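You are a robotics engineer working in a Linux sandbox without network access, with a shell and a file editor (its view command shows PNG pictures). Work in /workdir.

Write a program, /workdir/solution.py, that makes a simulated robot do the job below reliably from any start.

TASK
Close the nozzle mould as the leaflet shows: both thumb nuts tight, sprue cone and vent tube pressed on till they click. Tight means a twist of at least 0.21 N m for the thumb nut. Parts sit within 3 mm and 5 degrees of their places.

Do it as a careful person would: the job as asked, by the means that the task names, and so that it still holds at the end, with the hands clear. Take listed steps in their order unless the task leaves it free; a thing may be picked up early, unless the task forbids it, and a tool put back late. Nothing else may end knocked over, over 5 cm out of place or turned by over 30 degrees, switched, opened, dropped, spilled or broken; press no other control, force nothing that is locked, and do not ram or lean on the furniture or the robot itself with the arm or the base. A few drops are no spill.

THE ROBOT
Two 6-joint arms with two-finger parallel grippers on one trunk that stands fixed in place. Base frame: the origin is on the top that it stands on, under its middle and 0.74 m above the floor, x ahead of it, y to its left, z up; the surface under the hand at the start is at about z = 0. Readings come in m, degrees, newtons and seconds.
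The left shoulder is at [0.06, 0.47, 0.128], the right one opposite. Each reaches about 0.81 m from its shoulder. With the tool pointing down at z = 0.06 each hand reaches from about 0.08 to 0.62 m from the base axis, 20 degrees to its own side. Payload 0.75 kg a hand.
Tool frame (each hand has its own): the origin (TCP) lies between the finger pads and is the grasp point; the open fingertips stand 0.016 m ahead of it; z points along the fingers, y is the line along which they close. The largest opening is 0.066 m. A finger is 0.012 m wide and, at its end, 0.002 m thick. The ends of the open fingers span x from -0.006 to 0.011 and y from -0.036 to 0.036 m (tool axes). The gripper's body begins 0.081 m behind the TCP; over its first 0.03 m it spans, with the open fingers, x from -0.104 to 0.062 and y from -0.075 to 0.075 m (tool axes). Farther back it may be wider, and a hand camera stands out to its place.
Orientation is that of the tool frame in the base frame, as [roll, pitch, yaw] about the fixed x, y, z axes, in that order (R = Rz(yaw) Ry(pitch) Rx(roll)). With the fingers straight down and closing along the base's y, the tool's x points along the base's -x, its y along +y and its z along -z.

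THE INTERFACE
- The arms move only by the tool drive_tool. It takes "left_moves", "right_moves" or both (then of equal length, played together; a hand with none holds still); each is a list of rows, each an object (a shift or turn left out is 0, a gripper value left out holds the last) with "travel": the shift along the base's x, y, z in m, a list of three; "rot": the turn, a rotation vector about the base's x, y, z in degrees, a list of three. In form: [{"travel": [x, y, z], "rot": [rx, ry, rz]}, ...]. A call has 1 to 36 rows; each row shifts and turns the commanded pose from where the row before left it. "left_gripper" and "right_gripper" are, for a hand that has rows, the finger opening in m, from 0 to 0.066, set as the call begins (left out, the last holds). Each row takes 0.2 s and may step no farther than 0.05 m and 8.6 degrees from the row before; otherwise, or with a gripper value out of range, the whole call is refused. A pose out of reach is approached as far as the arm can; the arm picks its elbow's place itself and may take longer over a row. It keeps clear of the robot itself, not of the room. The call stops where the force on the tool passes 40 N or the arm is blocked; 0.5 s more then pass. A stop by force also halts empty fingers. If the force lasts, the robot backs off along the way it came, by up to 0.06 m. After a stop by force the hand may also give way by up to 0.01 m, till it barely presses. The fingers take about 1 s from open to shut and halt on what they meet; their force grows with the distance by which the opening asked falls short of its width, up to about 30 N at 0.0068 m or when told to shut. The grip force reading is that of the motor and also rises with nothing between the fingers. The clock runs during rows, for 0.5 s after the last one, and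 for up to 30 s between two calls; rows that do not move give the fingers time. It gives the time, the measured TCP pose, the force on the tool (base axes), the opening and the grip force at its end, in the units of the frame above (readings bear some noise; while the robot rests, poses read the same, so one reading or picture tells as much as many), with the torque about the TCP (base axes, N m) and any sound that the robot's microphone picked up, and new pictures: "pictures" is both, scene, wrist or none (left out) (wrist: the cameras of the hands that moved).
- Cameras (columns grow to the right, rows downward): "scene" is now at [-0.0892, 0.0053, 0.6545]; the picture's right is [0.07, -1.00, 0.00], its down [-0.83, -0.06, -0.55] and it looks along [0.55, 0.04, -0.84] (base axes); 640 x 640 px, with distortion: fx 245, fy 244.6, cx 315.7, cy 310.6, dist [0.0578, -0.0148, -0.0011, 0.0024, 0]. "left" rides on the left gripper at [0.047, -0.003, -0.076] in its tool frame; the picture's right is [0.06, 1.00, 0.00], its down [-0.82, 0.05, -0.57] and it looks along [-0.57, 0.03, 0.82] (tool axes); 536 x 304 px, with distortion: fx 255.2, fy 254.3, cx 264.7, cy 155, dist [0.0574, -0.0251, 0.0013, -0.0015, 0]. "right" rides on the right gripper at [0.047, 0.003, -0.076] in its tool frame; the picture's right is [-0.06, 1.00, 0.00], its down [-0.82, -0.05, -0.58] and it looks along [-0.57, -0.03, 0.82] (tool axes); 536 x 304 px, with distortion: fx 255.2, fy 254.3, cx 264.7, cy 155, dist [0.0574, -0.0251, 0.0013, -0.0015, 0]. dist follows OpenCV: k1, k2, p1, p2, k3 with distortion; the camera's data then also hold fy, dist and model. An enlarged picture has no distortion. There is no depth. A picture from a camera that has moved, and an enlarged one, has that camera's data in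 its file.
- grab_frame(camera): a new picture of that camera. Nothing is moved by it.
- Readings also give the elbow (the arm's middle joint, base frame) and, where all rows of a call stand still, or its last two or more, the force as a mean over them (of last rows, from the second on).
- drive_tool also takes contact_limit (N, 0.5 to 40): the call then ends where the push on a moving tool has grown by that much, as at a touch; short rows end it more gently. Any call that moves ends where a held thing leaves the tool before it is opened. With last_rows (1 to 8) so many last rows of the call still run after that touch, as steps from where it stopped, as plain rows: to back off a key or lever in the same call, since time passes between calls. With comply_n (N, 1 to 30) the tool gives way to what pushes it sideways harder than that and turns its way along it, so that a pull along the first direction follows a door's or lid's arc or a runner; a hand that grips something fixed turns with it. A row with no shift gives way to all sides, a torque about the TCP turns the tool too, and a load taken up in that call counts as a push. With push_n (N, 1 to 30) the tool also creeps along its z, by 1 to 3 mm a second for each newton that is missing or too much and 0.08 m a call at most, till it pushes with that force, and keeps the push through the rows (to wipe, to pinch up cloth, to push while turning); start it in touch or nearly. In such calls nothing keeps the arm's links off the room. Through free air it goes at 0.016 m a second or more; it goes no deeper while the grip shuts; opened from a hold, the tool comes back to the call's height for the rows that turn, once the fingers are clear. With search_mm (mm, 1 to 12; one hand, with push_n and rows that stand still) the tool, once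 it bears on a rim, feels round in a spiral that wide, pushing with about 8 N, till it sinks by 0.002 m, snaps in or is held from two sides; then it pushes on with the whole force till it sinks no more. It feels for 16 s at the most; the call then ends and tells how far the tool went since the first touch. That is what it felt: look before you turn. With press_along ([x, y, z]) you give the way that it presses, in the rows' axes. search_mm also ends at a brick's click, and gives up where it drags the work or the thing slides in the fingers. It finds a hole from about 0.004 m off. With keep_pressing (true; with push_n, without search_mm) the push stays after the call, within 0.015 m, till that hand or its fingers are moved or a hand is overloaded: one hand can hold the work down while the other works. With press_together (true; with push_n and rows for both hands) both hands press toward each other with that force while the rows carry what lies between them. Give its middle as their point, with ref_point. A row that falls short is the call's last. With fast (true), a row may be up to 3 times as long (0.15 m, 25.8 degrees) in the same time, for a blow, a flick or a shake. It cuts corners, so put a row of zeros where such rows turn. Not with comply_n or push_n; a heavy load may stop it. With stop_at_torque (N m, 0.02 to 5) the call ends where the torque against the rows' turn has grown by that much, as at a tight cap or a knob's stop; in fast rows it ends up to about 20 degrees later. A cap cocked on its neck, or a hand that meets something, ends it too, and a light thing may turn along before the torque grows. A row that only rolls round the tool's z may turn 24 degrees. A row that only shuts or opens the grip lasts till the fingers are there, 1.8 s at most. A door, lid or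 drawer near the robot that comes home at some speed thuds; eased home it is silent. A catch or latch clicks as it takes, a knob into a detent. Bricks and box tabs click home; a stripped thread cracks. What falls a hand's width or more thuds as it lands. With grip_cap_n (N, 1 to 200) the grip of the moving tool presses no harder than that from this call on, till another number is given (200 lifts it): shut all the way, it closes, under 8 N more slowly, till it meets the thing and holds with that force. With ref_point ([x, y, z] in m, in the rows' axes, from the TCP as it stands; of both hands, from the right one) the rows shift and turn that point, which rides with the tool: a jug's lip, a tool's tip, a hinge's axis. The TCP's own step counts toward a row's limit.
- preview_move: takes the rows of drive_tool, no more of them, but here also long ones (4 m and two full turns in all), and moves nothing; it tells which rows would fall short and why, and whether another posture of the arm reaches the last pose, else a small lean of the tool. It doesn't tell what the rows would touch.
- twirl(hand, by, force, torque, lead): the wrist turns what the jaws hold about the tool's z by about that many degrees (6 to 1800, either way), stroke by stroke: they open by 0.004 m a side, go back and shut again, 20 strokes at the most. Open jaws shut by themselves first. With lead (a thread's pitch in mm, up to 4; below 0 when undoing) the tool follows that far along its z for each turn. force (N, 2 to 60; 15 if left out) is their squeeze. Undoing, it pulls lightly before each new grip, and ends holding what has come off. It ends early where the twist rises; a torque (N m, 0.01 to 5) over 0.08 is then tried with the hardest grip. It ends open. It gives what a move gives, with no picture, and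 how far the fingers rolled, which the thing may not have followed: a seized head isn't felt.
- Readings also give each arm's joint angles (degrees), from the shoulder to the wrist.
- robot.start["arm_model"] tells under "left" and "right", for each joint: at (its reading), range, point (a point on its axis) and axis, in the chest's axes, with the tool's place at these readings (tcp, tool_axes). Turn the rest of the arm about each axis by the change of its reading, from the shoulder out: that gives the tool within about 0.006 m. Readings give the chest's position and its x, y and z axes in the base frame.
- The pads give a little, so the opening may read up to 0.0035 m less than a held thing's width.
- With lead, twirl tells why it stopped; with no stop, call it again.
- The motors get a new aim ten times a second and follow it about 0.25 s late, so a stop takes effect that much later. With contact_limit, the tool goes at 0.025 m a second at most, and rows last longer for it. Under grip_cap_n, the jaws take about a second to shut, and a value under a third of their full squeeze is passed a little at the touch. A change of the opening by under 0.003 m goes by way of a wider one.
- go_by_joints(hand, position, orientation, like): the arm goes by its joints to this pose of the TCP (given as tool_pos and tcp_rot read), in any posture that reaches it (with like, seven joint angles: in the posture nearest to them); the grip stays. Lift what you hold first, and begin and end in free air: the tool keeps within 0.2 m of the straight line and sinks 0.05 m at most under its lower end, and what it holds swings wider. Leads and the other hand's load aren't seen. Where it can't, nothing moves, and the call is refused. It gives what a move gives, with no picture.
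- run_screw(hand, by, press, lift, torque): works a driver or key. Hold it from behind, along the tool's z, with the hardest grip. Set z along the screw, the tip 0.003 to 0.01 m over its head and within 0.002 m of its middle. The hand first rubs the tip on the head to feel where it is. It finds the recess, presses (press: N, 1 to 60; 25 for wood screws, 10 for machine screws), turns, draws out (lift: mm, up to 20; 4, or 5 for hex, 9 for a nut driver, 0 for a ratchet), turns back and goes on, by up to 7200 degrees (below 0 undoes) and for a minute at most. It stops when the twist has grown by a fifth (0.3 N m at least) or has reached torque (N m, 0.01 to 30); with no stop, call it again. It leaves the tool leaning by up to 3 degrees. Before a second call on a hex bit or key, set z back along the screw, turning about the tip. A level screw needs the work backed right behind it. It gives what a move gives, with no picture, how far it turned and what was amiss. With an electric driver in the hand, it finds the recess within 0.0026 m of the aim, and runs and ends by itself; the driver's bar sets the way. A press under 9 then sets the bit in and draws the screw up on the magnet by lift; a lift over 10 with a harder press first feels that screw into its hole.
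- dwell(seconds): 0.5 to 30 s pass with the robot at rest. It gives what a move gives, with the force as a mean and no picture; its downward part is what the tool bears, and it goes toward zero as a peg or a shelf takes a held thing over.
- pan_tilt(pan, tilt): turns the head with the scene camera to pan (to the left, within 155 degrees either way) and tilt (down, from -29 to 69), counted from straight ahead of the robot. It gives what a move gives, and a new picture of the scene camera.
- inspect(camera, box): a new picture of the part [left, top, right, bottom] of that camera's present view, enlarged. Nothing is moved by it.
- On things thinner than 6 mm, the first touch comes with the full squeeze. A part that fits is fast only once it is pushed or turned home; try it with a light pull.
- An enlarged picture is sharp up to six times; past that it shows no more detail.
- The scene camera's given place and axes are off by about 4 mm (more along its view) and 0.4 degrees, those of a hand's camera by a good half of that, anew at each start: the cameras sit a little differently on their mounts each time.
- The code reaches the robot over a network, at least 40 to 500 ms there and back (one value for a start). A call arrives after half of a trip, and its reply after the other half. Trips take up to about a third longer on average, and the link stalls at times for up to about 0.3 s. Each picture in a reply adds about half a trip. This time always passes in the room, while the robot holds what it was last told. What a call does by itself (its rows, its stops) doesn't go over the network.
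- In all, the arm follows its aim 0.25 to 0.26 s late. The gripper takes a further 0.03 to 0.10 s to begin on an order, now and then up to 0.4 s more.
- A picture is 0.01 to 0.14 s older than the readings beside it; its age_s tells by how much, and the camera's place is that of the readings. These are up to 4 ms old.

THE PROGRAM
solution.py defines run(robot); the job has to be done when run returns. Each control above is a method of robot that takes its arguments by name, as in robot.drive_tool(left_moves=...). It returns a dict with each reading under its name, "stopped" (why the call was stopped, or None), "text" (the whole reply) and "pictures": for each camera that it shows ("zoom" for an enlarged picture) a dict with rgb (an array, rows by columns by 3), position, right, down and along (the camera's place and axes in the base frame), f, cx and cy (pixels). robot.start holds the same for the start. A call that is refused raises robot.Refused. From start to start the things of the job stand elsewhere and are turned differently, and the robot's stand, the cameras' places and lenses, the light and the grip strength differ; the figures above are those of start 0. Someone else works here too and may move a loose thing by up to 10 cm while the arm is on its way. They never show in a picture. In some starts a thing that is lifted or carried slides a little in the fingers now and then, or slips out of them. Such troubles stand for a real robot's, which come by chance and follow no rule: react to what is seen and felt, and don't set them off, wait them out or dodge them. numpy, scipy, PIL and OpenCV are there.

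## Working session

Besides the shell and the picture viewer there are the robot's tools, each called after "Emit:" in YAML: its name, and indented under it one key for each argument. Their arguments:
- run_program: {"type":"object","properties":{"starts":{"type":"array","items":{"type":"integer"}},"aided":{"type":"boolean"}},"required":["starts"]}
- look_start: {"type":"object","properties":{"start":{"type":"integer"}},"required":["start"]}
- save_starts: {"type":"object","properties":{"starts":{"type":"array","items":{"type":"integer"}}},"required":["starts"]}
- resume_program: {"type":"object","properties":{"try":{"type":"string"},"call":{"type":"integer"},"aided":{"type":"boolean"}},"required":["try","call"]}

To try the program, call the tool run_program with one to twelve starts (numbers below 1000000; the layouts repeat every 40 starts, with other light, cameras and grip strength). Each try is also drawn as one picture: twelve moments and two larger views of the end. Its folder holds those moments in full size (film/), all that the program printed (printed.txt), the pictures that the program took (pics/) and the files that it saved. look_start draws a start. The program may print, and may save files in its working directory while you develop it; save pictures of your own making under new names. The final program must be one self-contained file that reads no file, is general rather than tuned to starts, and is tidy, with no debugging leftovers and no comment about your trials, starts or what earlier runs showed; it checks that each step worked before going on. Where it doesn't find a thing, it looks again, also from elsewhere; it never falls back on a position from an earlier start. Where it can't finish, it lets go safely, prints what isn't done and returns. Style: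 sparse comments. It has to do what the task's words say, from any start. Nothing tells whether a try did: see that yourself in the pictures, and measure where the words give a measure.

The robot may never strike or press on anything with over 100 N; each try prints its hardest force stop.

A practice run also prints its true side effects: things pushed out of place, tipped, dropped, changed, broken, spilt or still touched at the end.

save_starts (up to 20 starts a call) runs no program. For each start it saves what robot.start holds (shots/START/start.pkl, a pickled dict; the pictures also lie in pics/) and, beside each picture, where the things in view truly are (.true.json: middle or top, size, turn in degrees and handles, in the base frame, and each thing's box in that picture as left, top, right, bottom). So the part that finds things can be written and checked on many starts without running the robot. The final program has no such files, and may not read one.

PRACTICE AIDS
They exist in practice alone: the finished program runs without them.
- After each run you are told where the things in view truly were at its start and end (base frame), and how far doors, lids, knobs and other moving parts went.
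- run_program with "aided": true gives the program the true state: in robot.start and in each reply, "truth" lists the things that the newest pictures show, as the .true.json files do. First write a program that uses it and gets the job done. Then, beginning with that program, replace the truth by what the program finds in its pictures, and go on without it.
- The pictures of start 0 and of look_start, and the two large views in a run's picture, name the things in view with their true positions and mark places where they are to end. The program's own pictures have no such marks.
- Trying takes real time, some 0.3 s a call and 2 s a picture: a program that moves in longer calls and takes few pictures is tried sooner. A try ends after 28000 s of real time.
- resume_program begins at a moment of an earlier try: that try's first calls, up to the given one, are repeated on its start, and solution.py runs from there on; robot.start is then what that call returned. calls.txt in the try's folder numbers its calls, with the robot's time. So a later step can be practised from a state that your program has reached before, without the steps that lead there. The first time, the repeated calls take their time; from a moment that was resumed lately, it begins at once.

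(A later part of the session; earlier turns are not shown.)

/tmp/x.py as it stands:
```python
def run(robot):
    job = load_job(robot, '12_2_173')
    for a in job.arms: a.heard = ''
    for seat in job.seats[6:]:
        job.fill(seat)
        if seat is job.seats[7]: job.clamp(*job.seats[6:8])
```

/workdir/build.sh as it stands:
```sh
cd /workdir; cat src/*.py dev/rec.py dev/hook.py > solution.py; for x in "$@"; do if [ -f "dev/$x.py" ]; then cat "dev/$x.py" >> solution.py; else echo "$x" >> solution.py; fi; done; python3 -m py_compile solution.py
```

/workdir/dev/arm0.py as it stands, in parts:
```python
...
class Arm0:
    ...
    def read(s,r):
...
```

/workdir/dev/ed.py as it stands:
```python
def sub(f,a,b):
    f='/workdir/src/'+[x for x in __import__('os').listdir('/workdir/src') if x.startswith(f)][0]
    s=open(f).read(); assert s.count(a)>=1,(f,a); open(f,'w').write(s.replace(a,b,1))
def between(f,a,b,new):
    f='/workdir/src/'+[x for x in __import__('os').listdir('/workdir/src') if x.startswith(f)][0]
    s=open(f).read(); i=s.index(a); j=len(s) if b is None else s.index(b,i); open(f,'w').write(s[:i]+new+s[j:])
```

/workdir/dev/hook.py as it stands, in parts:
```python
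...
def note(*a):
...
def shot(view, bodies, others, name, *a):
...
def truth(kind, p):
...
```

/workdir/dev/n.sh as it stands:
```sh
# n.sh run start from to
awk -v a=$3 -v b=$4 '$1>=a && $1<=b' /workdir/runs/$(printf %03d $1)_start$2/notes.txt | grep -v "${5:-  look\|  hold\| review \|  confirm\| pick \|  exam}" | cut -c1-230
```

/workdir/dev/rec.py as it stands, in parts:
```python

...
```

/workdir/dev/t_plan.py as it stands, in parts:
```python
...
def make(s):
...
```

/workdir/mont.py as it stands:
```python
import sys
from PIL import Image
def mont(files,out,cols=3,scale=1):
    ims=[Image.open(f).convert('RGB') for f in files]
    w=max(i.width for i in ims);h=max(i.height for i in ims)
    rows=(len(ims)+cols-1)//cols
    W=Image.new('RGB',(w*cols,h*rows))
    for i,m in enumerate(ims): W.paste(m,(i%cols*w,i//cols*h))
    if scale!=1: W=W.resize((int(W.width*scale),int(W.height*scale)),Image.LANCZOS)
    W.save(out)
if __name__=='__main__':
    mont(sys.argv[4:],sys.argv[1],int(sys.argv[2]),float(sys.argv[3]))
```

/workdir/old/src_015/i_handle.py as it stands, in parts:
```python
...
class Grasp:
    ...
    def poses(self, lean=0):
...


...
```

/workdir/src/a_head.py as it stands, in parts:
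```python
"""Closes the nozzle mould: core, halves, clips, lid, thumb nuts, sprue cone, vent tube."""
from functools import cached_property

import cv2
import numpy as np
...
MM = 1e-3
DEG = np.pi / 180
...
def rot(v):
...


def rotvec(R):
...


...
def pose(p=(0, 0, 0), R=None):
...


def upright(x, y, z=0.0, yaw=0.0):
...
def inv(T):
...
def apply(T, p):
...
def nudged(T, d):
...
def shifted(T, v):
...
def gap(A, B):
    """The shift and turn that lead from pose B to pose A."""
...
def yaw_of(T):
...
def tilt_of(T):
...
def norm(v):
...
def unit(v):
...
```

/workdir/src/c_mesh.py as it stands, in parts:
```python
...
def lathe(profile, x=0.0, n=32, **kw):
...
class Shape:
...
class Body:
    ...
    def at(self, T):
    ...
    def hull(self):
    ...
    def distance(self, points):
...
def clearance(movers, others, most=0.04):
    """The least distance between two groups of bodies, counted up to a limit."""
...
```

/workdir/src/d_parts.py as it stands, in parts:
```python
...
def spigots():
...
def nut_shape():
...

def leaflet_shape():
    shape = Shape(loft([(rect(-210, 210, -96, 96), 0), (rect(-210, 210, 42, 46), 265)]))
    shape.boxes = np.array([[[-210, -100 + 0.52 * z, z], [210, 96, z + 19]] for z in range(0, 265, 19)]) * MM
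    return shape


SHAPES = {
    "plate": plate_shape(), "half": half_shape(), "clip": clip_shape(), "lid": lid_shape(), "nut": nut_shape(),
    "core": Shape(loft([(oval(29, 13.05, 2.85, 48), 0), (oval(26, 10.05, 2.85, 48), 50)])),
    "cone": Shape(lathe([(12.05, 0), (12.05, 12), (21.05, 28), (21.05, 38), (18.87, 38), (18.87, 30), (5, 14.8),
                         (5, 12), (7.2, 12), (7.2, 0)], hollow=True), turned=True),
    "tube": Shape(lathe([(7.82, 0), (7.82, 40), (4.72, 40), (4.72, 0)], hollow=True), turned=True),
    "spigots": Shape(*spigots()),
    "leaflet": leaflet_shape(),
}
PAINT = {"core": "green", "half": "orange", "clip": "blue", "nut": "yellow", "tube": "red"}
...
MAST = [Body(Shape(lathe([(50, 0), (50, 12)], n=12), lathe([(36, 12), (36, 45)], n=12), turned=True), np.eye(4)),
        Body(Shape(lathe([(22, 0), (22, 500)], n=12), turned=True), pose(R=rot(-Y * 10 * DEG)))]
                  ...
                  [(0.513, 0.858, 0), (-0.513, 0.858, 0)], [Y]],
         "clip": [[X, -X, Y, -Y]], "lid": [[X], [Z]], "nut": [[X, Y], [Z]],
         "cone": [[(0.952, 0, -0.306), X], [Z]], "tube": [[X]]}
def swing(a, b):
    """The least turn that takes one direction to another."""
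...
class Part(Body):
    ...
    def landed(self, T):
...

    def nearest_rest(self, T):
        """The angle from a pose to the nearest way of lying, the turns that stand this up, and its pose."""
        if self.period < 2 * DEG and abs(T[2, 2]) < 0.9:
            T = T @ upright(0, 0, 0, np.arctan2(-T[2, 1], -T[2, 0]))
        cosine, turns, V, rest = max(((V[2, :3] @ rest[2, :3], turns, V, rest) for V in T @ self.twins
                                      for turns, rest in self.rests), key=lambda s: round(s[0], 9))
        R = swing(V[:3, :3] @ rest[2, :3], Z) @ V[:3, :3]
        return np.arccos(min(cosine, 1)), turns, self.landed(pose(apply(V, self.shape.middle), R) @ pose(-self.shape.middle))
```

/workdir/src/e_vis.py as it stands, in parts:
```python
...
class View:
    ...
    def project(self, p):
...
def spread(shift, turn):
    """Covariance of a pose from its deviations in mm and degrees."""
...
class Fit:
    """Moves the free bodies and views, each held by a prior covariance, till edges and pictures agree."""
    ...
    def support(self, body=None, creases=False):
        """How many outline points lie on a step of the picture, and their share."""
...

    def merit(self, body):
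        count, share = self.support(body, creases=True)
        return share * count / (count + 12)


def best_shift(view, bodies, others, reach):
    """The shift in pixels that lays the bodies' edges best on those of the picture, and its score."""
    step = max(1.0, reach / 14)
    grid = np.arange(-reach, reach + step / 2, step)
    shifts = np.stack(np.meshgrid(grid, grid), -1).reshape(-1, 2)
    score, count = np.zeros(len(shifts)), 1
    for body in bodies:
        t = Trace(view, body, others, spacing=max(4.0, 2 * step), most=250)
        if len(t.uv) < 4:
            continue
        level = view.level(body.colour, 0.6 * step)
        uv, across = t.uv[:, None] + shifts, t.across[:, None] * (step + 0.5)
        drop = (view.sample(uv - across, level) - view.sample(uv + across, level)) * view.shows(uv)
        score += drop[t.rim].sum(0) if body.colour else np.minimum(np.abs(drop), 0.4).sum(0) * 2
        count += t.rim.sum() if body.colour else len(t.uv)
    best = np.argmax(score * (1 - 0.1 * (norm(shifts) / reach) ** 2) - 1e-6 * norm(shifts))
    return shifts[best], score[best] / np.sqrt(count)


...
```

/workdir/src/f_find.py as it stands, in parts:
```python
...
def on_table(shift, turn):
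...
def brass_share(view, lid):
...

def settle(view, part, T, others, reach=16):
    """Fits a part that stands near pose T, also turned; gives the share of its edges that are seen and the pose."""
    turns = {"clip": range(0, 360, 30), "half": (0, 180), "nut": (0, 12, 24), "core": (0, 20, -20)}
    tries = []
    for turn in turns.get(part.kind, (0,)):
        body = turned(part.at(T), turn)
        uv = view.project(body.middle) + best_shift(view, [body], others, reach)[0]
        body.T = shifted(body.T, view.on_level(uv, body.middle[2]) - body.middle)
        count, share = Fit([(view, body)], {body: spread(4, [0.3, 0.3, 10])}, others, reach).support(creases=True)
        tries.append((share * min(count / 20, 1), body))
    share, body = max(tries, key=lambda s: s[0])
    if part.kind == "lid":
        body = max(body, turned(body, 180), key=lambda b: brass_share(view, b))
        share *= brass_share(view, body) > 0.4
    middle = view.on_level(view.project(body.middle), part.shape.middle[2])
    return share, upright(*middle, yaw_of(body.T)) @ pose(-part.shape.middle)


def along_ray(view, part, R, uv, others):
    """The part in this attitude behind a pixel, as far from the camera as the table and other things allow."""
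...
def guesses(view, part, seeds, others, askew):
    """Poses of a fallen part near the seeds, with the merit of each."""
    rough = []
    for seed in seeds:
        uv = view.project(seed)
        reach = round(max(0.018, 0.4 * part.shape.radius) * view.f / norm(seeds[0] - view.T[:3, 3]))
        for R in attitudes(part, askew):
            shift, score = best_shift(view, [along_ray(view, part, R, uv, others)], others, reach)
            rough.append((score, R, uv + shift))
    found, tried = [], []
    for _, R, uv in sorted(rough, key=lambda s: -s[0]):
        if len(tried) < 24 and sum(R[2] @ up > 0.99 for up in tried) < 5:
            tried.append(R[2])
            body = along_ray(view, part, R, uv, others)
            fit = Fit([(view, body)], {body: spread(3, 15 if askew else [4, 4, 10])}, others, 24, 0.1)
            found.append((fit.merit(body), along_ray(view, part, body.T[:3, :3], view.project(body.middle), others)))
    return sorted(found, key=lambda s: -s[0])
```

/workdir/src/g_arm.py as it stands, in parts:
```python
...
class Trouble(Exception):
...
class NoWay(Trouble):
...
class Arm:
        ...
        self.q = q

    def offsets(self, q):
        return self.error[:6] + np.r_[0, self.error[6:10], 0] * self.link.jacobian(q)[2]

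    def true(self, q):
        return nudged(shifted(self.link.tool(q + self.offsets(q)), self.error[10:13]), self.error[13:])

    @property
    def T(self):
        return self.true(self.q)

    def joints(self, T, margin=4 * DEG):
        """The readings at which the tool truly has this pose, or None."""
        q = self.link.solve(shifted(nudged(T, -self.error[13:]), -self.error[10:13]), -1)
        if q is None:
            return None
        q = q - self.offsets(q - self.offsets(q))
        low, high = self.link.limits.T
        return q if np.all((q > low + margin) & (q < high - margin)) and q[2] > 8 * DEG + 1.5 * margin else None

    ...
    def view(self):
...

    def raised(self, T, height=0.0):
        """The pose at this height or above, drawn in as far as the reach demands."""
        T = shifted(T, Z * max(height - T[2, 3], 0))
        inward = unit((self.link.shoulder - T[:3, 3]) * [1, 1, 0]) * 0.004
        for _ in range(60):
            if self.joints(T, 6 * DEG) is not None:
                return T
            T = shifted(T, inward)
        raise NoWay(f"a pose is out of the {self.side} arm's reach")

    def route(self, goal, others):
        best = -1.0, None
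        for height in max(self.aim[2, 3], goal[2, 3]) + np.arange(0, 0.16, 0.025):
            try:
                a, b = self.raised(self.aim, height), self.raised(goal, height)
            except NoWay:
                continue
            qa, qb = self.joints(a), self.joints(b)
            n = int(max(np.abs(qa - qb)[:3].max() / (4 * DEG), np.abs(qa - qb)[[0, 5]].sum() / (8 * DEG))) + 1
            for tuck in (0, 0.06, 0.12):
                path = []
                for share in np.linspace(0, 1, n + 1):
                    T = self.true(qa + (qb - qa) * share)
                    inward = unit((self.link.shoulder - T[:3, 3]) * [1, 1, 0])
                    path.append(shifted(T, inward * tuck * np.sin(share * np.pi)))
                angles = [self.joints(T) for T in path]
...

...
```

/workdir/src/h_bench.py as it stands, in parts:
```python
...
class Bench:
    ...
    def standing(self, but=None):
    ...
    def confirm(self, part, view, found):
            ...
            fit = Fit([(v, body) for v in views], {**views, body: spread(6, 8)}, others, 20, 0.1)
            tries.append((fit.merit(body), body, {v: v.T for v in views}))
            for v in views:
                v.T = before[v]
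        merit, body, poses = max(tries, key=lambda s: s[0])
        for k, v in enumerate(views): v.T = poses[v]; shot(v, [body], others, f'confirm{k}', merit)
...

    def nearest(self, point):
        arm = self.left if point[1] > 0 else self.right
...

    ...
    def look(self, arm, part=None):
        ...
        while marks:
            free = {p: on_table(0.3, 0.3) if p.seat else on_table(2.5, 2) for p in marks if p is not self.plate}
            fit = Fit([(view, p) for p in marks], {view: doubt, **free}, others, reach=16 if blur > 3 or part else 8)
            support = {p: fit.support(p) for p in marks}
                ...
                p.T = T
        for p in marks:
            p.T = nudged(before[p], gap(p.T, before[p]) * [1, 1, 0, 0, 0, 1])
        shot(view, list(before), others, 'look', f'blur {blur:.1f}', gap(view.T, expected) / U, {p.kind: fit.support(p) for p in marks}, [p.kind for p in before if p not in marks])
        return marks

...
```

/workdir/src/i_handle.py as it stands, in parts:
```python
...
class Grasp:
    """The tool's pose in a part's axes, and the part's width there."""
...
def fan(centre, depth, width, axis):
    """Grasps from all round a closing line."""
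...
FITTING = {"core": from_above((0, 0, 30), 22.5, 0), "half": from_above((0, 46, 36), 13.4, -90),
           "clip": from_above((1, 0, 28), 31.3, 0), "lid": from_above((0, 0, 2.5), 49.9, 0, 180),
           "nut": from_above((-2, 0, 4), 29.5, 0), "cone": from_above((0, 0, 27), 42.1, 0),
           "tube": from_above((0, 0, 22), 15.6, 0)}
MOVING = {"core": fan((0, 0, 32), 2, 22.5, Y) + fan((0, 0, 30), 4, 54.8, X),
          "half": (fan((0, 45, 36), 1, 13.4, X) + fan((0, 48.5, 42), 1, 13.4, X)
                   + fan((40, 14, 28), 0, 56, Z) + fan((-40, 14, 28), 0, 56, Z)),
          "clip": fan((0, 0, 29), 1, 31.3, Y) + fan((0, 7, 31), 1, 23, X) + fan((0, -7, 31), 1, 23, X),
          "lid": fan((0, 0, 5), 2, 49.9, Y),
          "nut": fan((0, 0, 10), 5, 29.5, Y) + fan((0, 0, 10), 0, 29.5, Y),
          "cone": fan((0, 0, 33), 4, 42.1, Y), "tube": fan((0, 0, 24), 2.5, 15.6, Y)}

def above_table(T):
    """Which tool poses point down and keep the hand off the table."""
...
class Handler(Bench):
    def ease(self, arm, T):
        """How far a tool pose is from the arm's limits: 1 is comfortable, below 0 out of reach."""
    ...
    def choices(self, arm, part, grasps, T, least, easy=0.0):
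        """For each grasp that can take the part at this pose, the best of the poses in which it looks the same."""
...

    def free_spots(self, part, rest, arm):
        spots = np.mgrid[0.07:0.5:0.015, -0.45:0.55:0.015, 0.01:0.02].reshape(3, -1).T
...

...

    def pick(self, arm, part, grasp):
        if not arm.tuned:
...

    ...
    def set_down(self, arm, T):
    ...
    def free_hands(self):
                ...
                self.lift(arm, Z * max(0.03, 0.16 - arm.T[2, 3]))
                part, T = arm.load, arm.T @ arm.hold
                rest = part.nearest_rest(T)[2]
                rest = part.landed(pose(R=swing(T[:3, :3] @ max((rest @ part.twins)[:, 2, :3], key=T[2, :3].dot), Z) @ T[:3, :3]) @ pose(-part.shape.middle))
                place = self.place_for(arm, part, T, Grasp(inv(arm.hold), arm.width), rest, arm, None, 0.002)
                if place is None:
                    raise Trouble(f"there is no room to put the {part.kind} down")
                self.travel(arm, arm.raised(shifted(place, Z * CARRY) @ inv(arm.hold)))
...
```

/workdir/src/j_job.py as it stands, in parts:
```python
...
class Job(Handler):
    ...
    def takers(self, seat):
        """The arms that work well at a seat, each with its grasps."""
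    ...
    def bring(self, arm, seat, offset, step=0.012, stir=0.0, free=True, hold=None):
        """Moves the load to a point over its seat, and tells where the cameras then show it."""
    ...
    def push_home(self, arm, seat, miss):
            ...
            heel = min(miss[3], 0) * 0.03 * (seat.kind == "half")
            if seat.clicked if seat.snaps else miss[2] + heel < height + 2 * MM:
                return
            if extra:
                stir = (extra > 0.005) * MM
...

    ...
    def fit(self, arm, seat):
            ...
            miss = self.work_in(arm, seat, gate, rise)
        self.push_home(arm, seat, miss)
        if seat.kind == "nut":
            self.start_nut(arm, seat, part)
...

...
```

```bash
cd /workdir && sh dev/n.sh 19 17 160 196 "review"; sh dev/n.sh 19 23 133 172 review; ls runs/019_start23/dbg | tail -22 | tr '\n' ' '
```

```text
160   look blur 2.9 [-0.11 0.06 0.17 -0.05 -0.06 -0.00] {clip:[102 0.98]} []
160 pick clip [-0.04 -0.95 0.55]
161 gripped 30.3 31.3 23.1
162   hold 1 0.98 [-0.10 0.02 -0.01 0.01 -0.07 0.01]
162   look blur 3.1 [0.44 0.30 -0.13 0.02 0.08 0.02] {plate:[36 0.92] half:[13 0.76]} []
164   hold 1 1.0 [-0.09 0.02 -0.07 -0.02 -0.20 -0.04]
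164   look blur 3.5 [-0.12 0.10 0.38 0.06 0.07 0.03] {plate:[109 1.0] half:[39 0.87] clip:[26 0.74] tube:[33 1.0]} []
165   hold 1 1.0 [0.01 0.01 -0.05 -0.01 -0.04 0.02]
165   look blur 2.3 [0.25 -0.01 0.05 0.06 -0.05 0.02] {plate:[103 1.0] half:[40 0.89] clip:[21 0.84] tube:[33 1.0]} []
165 gauge [-1.7 -0.54 91.8 0.01 -0.17 0.08] aim [-1.5 0.01 90.3] F [0.23 -0.74 2.4] []
166   hold 1 0.98 [-0.01 0.00 0.01 -0.02 -0.01 0.01]
166   look blur 2.2 [-0.11 -0.07 0.21 0.01 0.03 -0.04] {plate:[111 1.0] half:[46 0.88] clip:[18 0.82] tube:[39 1.0]} []
166 gauge [0.20 -0.88 68.8 -0.00 -0.18 -0.01] aim [1.1 0.00 67.0] F [0.81 -1.1 2.1] []
167   hold 1 0.98 [0.00 -0.00 -0.00 -0.01 -0.00 0.02]
167   look blur 2.0 [0.08 -0.03 0.08 -0.02 0.05 0.00] {plate:[116 1.0] half:[51 0.91] clip:[17 0.94] tube:[41 1.0]} []
167 gauge [1.2 -0.25 59.7 0.06 -0.20 -0.03] aim [1.1 -0.00 58.0] F [0.88 -1.0 2.6] []
168   hold 1 0.99 [-0.07 0.08 0.01 -0.08 -0.08 -0.07]
168   look blur 2.1 [-0.38 -0.12 0.19 0.09 -0.11 0.00] {plate:[131 0.98] half:[53 0.79] tube:[41 1.0] nut:[8 0.80]} []
168 gauge [2.7 1.4 40.8 0.27 -0.00 0.12] aim [1.2 0.08 40.0] F [1.3 -1.5 2.8] []
169   hold 1 0.94 [0.20 -0.01 -0.11 -0.01 0.18 0.06]
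169   look blur 2.2 [0.21 0.28 -0.33 -0.14 0.08 -0.13] {plate:[90 0.93] half:[126 0.85] core:[15 1.0] tube:[16 1.0]} []
169 gauge [2.5 0.86 0.60 0.07 -0.09 -0.21] aim [-0.20 -0.01 -1.9] F [0.27 -0.06 4.8] []
173   examh [91 0.99] [0.18 0.08 -0.01 0.18 -0.18 0.23]
173   examH [91 0.99] [0.18 0.08 -0.01 0.18 -0.18 0.23]
173 SEATED right clip [2.5 1.0 -0.01 0.18 0.18 0.02]
173 TROUBLE right clip the right clip does not sit right
177 ===== right clip 466.0
183   look blur 3.6 [0.25 -0.02 0.44 0.16 0.12 -0.07] {plate:[110 0.88] half:[60 0.68] core:[41 0.98] clip:[31 0.91] tube:[30 1.0] nut:[12 0.60] cone:[35 0.81]} []
185   look blur 3.5 [-0.09 -0.40 0.07 -0.03 0.04 0.12] {plate:[206 0.72] half:[47 0.94] core:[12 0.80] clip:[34 0.97] tube:[25 1.0] nut:[18 0.86]} []
185   confirm0 0.85
185   confirm1 0.85
185   confirm2 0.85
185 CONFIRM clip [[0.85 0.22] [0.85 0.19]] [326.5 82.5 36.1] off rest 0.22 14.0 [TRUE [4.5 4.5 -0.11] 0]
195   look blur 3.4 [0.30 -0.05 0.61 0.21 0.10 -0.06] {plate:[149 0.98] half:[55 0.76] clip:[15 0.83] tube:[40 1.0] nut:[21 0.88]} [clip]
195 TROUBLE right clip the clip is not where it was
133   look blur 3.5 [0.01 0.85 0.75 -0.27 -0.02 -0.03] {plate:[69 0.66] lid:[104 0.92] half:[58 0.83] cone:[29 0.91]} []
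133   confirm0 0.93
133   confirm1 0.93
133   confirm2 0.93
133 CONFIRM half [[0.93 92.0] [0.93 92.0] [0.78 88.0] [0.78 88.0]] [301.6 324.2 34.8] off rest 5.7 1.3 [TRUE [8.4 -6.2 -0.78] 92]
145   guess half [[0.91 91.9] [0.91 91.9] [0.72 88.0] [0.72 87.9] [0.32 11.8]]
147   look blur 3.6 [-0.18 0.11 -0.15 0.23 -0.04 -0.03] {plate:[152 0.75] lid:[66 0.68] half:[69 0.87] core:[14 0.61] cone:[28 0.70]} []
149   look blur 3.5 [-0.17 0.71 0.37 -0.31 0.03 0.00] {plate:[73 0.70] lid:[106 0.91] half:[59 0.84] cone:[27 0.87]} []
149   confirm0 0.93
149   confirm1 0.93
149   confirm2 0.93
149 CONFIRM half [[0.93 92.0] [0.93 92.0] [0.78 88.0] [0.78 88.0]] [301.6 324.2 34.8] off rest 5.8 1.3 [TRUE [8.4 -6.2 -0.84] 92]
149 relay left half [0.51 0.56] leans 60.0 30.0 tilts 90.0 0.00 13.4
153   look blur 5.0 [1.4 1.5 -1.3 0.31 -0.31 -0.36] {plate:[115 0.71] half:[75 0.71] clip:[13 0.46]} [half]
153 TROUBLE near half the half is not where it was
157 ===== near half 383.0
157 TROUBLE near half the left arm has no free way
161 ===== near half 391.8
161 TROUBLE near half the left arm has no free way
165 ===== near half 400.2
165 TROUBLE near half the left arm has no free way
169 ===== near half 408.2
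169 TROUBLE near half the left arm has no free way
170 TROUBLE near half a pose is out of the left arm's reach
097_confirm2.jpg 097_look.jpg 108_look.jpg 109_look.jpg 110_look.jpg 111_look.jpg 112_look.jpg 114_hold.jpg 114_look.jpg 128_guess.jpg 131_look.jpg 133_confirm0.jpg 133_confirm1.jpg 133_confirm2.jpg 133_look.jpg 145_guess.jpg 147_look.jpg 149_confirm0.jpg 149_confirm1.jpg 149_confirm2.jpg 149_look.jpg 153_look.jpg 
```

```bash
cd /workdir && python3 mont.py /tmp/m.png 2 0.75 runs/019_start23/dbg/149_confirm0.jpg runs/019_start23/dbg/153_look.jpg runs/019_start23/dbg/149_confirm2.jpg runs/019_start17/dbg/195_look.jpg; sed -n 152,172p runs/019_start23/calls.txt | cut -c1-150
```

```text
152 376.5 s drive_tool
153 378.2 s drive_tool
154 380.6 s drive_tool
155 383.0 s drive_tool
156 384.5 s drive_tool
157 386.5 s drive_tool
158 389.2 s drive_tool
159 391.8 s drive_tool
160 393.2 s drive_tool
161 395.1 s drive_tool
162 397.8 s drive_tool
163 400.2 s drive_tool
164 401.6 s drive_tool
165 403.6 s drive_tool
166 405.2 s drive_tool
167 408.2 s drive_tool
168 409.6 s drive_tool
169 411.6 s drive_tool
170 413.2 s drive_tool
171 414.6 s drive_tool
```

View /tmp/m.png

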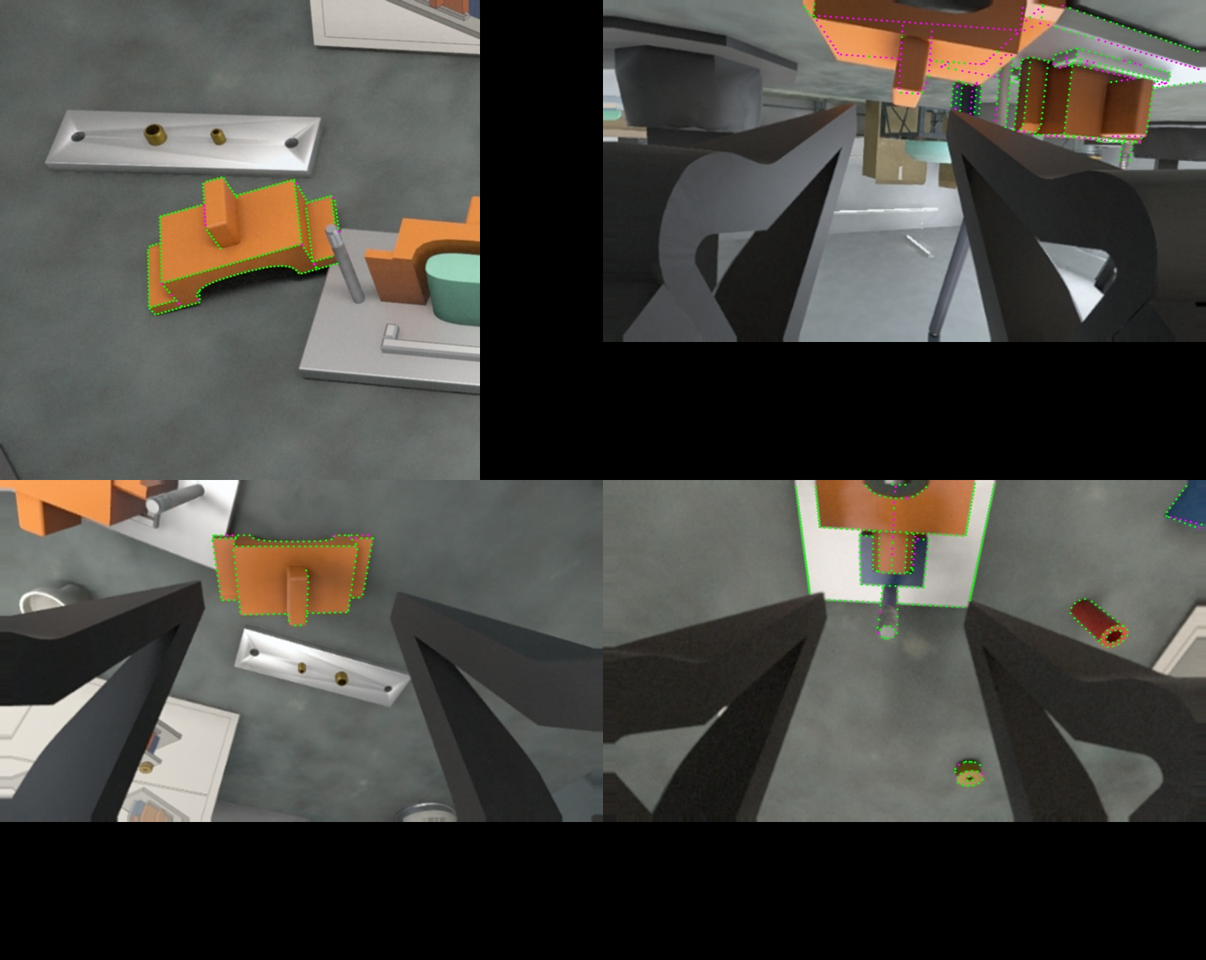

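```bash
cd /workdir && python3 - <<'EOF'
exec(open('dev/ed.py').read())
# merit
between('e_','''
    def merit(self, body):''','''

def best_shift''','')
sub('f_','''def settle(''','''def merit(fit, body):
    """How well the pictures bear out a body's pose."""
    count, share = fit.support(body, creases=True)
    brass = [brass_share(t.view, body) for t in fit.traces if body.shape is SHAPES["lid"]]
    return share * count / (count + 12) + 0.15 * np.mean(brass or 0) + 10 * min(body.hull[:, 2].min() + 0.004, 0)


def settle(''')
between('f_','''    found, tried = [], []''',None,'''    starts, found = [], []
    for _, R, uv in sorted(rough, key=lambda s: -s[0]):
        if len(starts) < 24 and sum(R[2] @ b.T[2, :3] > 0.99 for b in starts) < 5:
            starts.append(along_ray(view, part, R, uv, others))
    for _ in range(2):
        for body in starts:
            fit = Fit([(view, body)], {body: spread(3, 15 if askew else [4, 4, 10])}, others, 24, 0.1)
            found.append((merit(fit, body), along_ray(view, part, body.T[:3, :3], view.project(body.middle), others)))
        found.sort(key=lambda s: -s[0])
        centre = pose(part.shape.boxes[0].mean(0))
        starts = [part.at(found[0][1].T @ centre @ pose(R=rot(axis * np.pi)) @ inv(centre)) for axis in (X, Y, Z)]
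    return found
''')
sub('h_','tries.append((fit.merit(body), body,','tries.append((merit(fit, body), body,')
between('h_','''        merit, body, poses = max(tries''','''    def nearest(''','''        best, body, poses = max(tries, key=lambda s: s[0])
        for k, v in enumerate(views): v.T = poses[v]; shot(v, [body], others, f'confirm{k}', best)
        angle, _, rest = part.nearest_rest(body.T)
        note('CONFIRM', part.kind, sorted([(m, tilt_of(b.T) / DEG) for m, b, _ in tries])[::-1][:4], body.middle / MM, 'off rest', angle / DEG, body.hull[:, 2].min() / MM, truth(part.kind, body.middle))
        if best < 0.55:
            return False
        propped = clearance([part.at(rest)], others) < 0.002 and (
            angle * part.shape.radius > 0.003 or body.hull[:, 2].min() > 0.005)
        part.T = body.T if propped or angle > 10 * DEG else rest
        return True

''')
sub('h_','''            free = {p: on_table(0.3, 0.3) if p.seat else on_table(2.5, 2) for p in marks if p is not self.plate}
            fit = Fit([(view, p) for p in marks], {view: doubt, **free}, others, reach=16 if blur > 3 or part else 8)''',
'''            free = {p: on_table(0.3, 0.3) if p.seat else on_table(2.5, 2) if p.flat else spread(2, 1.5)
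                    for p in marks if p is not self.plate}
            fit = Fit([(view, p) for p in marks], {view: doubt, **free}, others, 16 if blur > 3 or part else 8, 0.12)''')
sub('h_','''        for p in marks:
            p.T = nudged(before[p], gap(p.T, before[p]) * [1, 1, 0, 0, 0, 1])''','''        for p in marks:
            p.T, step = before[p], gap(p.T, before[p])
            p.T = nudged(p.T, step * [1, 1, 0, 0, 0, 1] if p.seat or p.flat else step)''')
sub('d_','''    def nearest_rest(''','''    @property
    def flat(self):
        return self.nearest_rest(self.T)[0] < 0.1 * DEG and abs(self.hull[:, 2].min()) < 0.1 * MM

    def nearest_rest(''')
# raised
between('g_','''    def raised(''','''    def route(''','''    def raised(self, T, height=0.0):
        """The pose at this height or above, drawn in or set upright as far as the reach demands."""
        T = shifted(T, Z * max(height - T[2, 3], 0))
        inward, down = unit((self.link.shoulder - T[:3, 3]) * [1, 1, 0]), rotvec(swing(T[:3, 2], -Z))
        for share in np.linspace(0, 1, 60):
            for V in (shifted(T, inward * 0.24 * share), nudged(T, np.r_[0, 0, 0, down * share])):
                if self.joints(V, 6 * DEG) is not None:
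                    return V
        raise NoWay(f"a pose is out of the {self.side} arm's reach")

''')
sub('i_','''"cone": fan((0, 0, 33), 4, 42.1, Y), "tube"''','''"cone": fan((0, 0, 33), 4, 42.1, Y) + fan((0, 0, 5), 3, 24.1, Y),
          "tube"''')
between('i_','''    def free_spots(''','''    def pick(''','''    def free_spots(self, part, rest, arm, shun=None):
        spots = np.mgrid[0.07:0.5:0.015, -0.45:0.52:0.015, 0.01:0.02].reshape(3, -1).T
        others = self.standing(part) + MAST + [arm.foot]
        room = (np.min([b.distance(spots) - 0.08 * (b is shun) for b in others], 0)
                - norm(apply(rest, part.shape.hull)[:, :2]).max())
        far = norm((spots - arm.link.shoulder)[:, :2])
        worth = (np.minimum(room, 0.045) - 0.2 * np.maximum(abs(far - 0.38) - 0.08, 0)
                 - 0.02 * norm(spots - part.middle))
        chosen = []
        for k in np.argsort(-worth):
            if room[k] > 0.015 and 0.24 < far[k] < 0.55 and (not chosen or norm(chosen - spots[k]).min() > 0.025):
                chosen.append(spots[k] * [1, 1, 0])
        return chosen

    def places(self, arm, part, T, grasp, rest, spots, least):
        """The poses in which a part, taken at pose T, can be laid down."""
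        reach = 0.55 + 0.2 * np.sin(tilt_of(rest @ grasp.T))
        for spot in [s for s in spots if norm((s - arm.link.shoulder)[:2]) < reach][:45]:
            for turn in sorted(range(-165, 181, 15), key=abs):
                V = upright(*spot, yaw_of(T @ inv(rest)) + turn * DEG) @ rest
                if self.ease(arm, V @ grasp.T) > 0.55 and self.room(arm, V @ grasp.T, part, grasp.opening) > least:
                    yield V

    def plan_relay(self, part, taker, fitting, shun=None):
        """A move that stands the part up, or lays it where the next step can be taken."""
        def suiting(grasps, rests):
            return [g for g in grasps if any(above_table(r @ g.T) and abs((r @ g.T)[2, 1]) < 0.1 for r in rests)]

        lying = part.nearest_rest(part.T)[1]
        arms = sorted(self.arms, key=lambda arm: norm(arm.link.shoulder - part.middle) - 0.2 * (arm is taker))
        for least, (turns, rest) in product((0.008, 0.002), [r for r in part.rests if r[0] <= lying]):
            grasps = suiting(MOVING[part.kind], [rest])
            wanted = suiting(grasps, [r for n, r in part.rests if n < turns]) if turns else fitting
            ranked = sorted(grasps, key=lambda g: round((rest @ g.T)[2, 2], 2) + (g.width != grasps[0].width))
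            for grasp, arm in product(ranked if wanted else (), arms):
                follower = arm if turns else taker
                for T, _ in self.choices(arm, part, [grasp], part.T, least):
                    spots, plan = self.free_spots(part, rest, follower, shun), None
                    for V in self.places(arm, part, T, grasp, rest, spots, least):
                        if any(self.choices(follower, part, wanted, V, least + 0.004, 0.7)):
                            return part, arm, T, grasp, V
                    if shun or (lying and not turns):
                        for V in self.places(arm, part, T, grasp, rest, self.free_spots(part, rest, arm, shun), least):
                            return part, arm, T, grasp, V
        return None

    def plan_clearing(self, part):
        """A move that takes a loose neighbour away from the part."""
        near = {p: clearance([part], [p], 0.09) for p in self.standing(part) if p.kind in MOVING and not p.seat}
        for other in sorted((p for p in near if near[p] < 0.09), key=near.get):
            if plan := self.plan_relay(other, self.left, FITTING[other.kind], part):
                return plan
        raise Trouble(f"there is no way to take the {part.kind}")

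    def fetch(self, part, takers):
        """Brings the part into one of the takers' hands, by one of its grasps."""
        for _ in range(9):
            for arm, grasps in takers:
                options = list(self.choices(arm, part, grasps, part.T, 0.003))
                if options:
                    part.T, grasp = min(options, key=lambda o: abs(arm.joints(o[0] @ o[1].T)[5]))
                    self.pick(arm, part, grasp)
                    return arm
            moved, arm, moved.T, grasp, place = self.plan_relay(part, *takers[0]) or self.plan_clearing(part)
            note('relay', arm.side, moved.kind, place[:2, 3], 'leans', 180 - tilt_of(moved.T @ grasp.T) / DEG, 180 - tilt_of(place @ grasp.T) / DEG, 'tilts', tilt_of(moved.T) / DEG, tilt_of(place) / DEG, grasp.width / MM)
            self.pick(arm, moved, grasp)
            self.set_down(arm, place)
        raise Trouble(f"the {part.kind} did not come within reach")

''')
sub('i_','spots, plan = self.free_spots(part, rest, follower, shun), None','spots = self.free_spots(part, rest, follower, shun)')
between('i_','''                part, T = arm.load, arm.T @ arm.hold
                rest =''','''                if place is None:''','''                part, T = arm.load, arm.T @ arm.hold
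                up = max((part.nearest_rest(T)[2] @ part.twins)[:, 2, :3], key=T[2, :3].dot)
                rest = part.landed(pose(R=swing(up, Z)) @ pose(-part.shape.middle))
                grasp = Grasp(inv(arm.hold), arm.width)
                place = next(self.places(arm, part, T, grasp, rest, self.free_spots(part, rest, arm), 0.002), None)
''')
sub('a_','from functools import cached_property\n','from functools import cached_property\nfrom itertools import product\n')
sub('j_','''            if seat.clicked if seat.snaps else miss[2] + heel < height + 2 * MM:
                return
''','''            if seat.clicked if seat.snaps else miss[2] + heel < height + 2 * MM:
                return miss
''')
sub('j_','''        self.push_home(arm, seat, miss)
''','''        miss = self.push_home(arm, seat, miss)
        for push in (0.001, 0.002, 0.0035):
            if seat.kind == "clip" and miss[0] > MM:
                miss = self.bring(arm, seat, -X * push, free=False)
''')
EOF
cat > /tmp/t.py <<'EOF'
exec(open('/workdir/dev/t_plan.py').read())
rng=np.random.default_rng(int(sys.argv[1]))
res={}
t00=time.time()
while time.time()-t00<400:
    s=rng.integers(40); J=make(s); k=rng.integers(10)
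    if any(p.T is None for p in J.things): continue
    for seat in J.seats[:k+1]:
        p=min((p for p in J.things if p.kind==seat.kind and not p.seat),key=lambda p:p.T[1,3])
        if seat is not J.seats[k]: p.T=seat.T; p.seat=seat
    i=rng.integers(len(p.rests)); c=p.middle
    for _ in range(100):
        p.T=upright(*(c[:2]+rng.normal(size=2)*0.05),0,rng.uniform(0,6.28))@p.rests[i][1]
        if clearance([p],J.standing(p)+MAST+[a.foot for a in J.arms])>0.001: break
    t1=time.time(); out=''; c=p.middle
    try:
        tk=J.takers(seat)
        for _ in range(9):
            if any(list(J.choices(a,p,g,p.T,0.003)) for a,g in tk): break
            m,arm,T,gr,V=J.plan_relay(p,*tk[0]) or J.plan_clearing(p); m.T=V
            out+=('' if m is p else m.kind)+f'{arm.side[0]}{180-tilt_of(T@gr.T)/DEG:.0f}/{180-tilt_of(V@gr.T)/DEG:.0f}w{gr.width/MM:.0f}>'
        else: out+='!!LOOP'
    except Trouble as e: out+='!!'
    res.setdefault((p.kind,int(i)),[]).append(out+(f'@{s},{k},{c[:2].round(2)}' if '!!' in out else '')+(f'({time.time()-t1:.0f}s)' if time.time()-t1>5 else ''))
for k in sorted(res): print(k,len(res[k]),res[k][0],'|',' '.join(x for x in res[k] if '!!' in x or 's)' in x))
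EOF
export OMP_NUM_THREADS=1 OPENBLAS_NUM_THREADS=1; cp /tmp/t.py dev/t_fallen.py; sed -i 's/time.time()-t00<400/time.time()-t00<200/' dev/t_fallen.py; (timeout 560 python3 dev/t_fallen.py 1 > /tmp/a.txt 2>&1 ; wait); cut -c1-420 /tmp/a.txt
```

```text
('clip', 0) 19  | 
('clip', 1) 26 r54/36w31> | 
('clip', 2) 29 l42/48w31> | 
('clip', 3) 15 r60/30w23> | 
('clip', 4) 16 r60/30w23> | 
('cone', 0) 16  | 
('cone', 1) 13 l55/18w42> | 
('cone', 2) 11 r59/36w42> | 
('cone', 3) 18 !!@24,8,[0.09 0.1 ] | !!@24,8,[0.09 0.1 ] tubel0/0w16>!!@39,8,[ 0.38 -0.04] !!@32,8,[ 0.48 -0.24] !!@1,8,[ 0.4  -0.25] !!@2,8,[ 0.01 -0.08] !!@9,8,[ 0.29 -0.05] !!@18,8,[ 0.26 -0.28] !!@14,8,[ 0.27 -0.18] !!@34,8,[ 0.45 -0.09] !!@9,8,[ 0.37 -0.13] !!@26,8,[ 0.24 -0.07] !!@31,8,[ 0.11 -0.15] !!@31,8,[ 0.12 -0.18] !!@20,8,[ 0.08 -0.2 ] !!@28,8,[0.13 0.1 ] !!@33,8,[ 0.12 -0.01] !!@15,8,[ 0.17 -0.03] tubel
('core', 0) 16  | 
('core', 1) 14 l3/3w55>l45/48w55> | 
('core', 2) 8 l3/3w22>l57/36w22> | 
('core', 3) 20 r54/33w55>r51/42w55> | 
('half', 0) 8 l30/30w13> | 
('half', 1) 7 l0/0w13>l42/48w13> | 
('half', 2) 13 l25/6w13> | 
('half', 3) 11 l54/36w13>l60/30w13> | 
('half', 4) 14 l52/6w56>l60/30w13> | 
('half', 5) 16 l28/30w56>l60/30w13> | 
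('half', 6) 8 l59/32w56>l58/0w56>l60/30w13> | 
('half', 7) 14 l59/32w56>l58/0w56>l60/30w13> | 
('half', 8) 13 l36/5w56>l59/32w56>l58/0w56>l54/36w13> | 
('lid', 0) 18  | 
('lid', 1) 18 !!@33,5,[0.6  0.39] | !!@33,5,[0.6  0.39] !!@4,5,[0.38 0.45] !!@7,5,[0.37 0.34] !!@24,5,[0.47 0.37] nutl0/0w30>!!@35,5,[0.49 0.27] !!@27,5,[0.36 0.28] !!@39,5,[0.46 0.5 ] !!@10,5,[0.4  0.48] !!@12,5,[0.46 0.34] !!@11,5,[0.46 0.37] !!@24,5,[0.5  0.32] !!@20,5,[0.5  0.42] !!@9,5,[0.47 0.33] !!@4,5,[0.35 0.4 ] !!@29,5,[0.5  0.35] !!@13,5,[0.4  0.31] !!@0,5,[0.34 0.35] !!@3,5,[0.5  0.25]
('lid', 2) 14 l0/0w50>l0/0w50>l0/0w50>l0/0w50>l0/0w50>l0/0w50>l0/0w50>l0/0w50>l0/0w50>!!LOOP@18,5,[0.49 0.27] | l0/0w50>l0/0w50>l0/0w50>l0/0w50>l0/0w50>l0/0w50>l0/0w50>l0/0w50>l0/0w50>!!LOOP@18,5,[0.49 0.27] l0/0w50>l0/0w50>l0/0w50>l0/0w50>l0/0w50>l0/0w50>l0/0w50>l0/0w50>l0/0w50>!!LOOP@15,5,[0.49 0.41] l0/0w50>l0/0w50>l0/0w50>l0/0w50>l0/0w50>l0/0w50>l0/0w50>l0/0w50>l0/0w50>!!LOOP@22,5,[0.48 0.3 ] l0/0w50>l0/0w50>l0/0
('nut', 0) 31 l12/12w30> | 
('nut', 1) 25 r54/36w30> | 
('nut', 2) 28 l19/6w30>l54/36w30> | 
('nut', 3) 28 r48/42w30>r54/36w30> | 
('tube', 0) 24  | 
('tube', 1) 29 l0/0w16>l48/42w16> | !!@2,9,[ 0.44 -0.05]
```

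```bash
cd /workdir && python3 - <<'EOF'
exec(open('dev/ed.py').read())
between('d_','''    "cone": Shape(lathe''','''    "tube": Shape''','')
sub('d_','''"nut": nut_shape(),
''','''"nut": nut_shape(),
    "cone": cone_shape(), "leaflet": leaflet_shape(), "spigots": Shape(*spigots()),
''')
sub('d_','''    "spigots": Shape(*spigots()),
    "leaflet": leaflet_shape(),
}''','}')
sub('d_','''def leaflet_shape''','''def cone_shape():
    shape = Shape(lathe([(12.05, 0), (12.05, 12), (21.05, 28), (21.05, 38), (18.87, 38), (18.87, 30), (5, 14.8),
                         (5, 12), (7.2, 12), (7.2, 0)], hollow=True), turned=True)
    shape.boxes = np.array([[[-r, -r, z], [r, r, 38]] for r, z in ((12.05, 0), (16.5, 12), (21.05, 20))]) * MM
    return shape


def leaflet_shape''')
sub('d_','"lid": [[X], [Z]]','"lid": [[Z]]')
EOF
export OMP_NUM_THREADS=1 OPENBLAS_NUM_THREADS=1; sed 's/k=rng.integers(10)/k=8/; s/<200/<30/' dev/t_fallen.py > /tmp/t.py; python3 /tmp/t.py 1 | cut -c1-300; sh build.sh drop
```

```text
('cone', 0) 22  | 
('cone', 1) 14 l54/18w42> | 
('cone', 2) 13 r54/36w42> | 
('cone', 3) 21 r54/36w24>r50/42w42> | 
```

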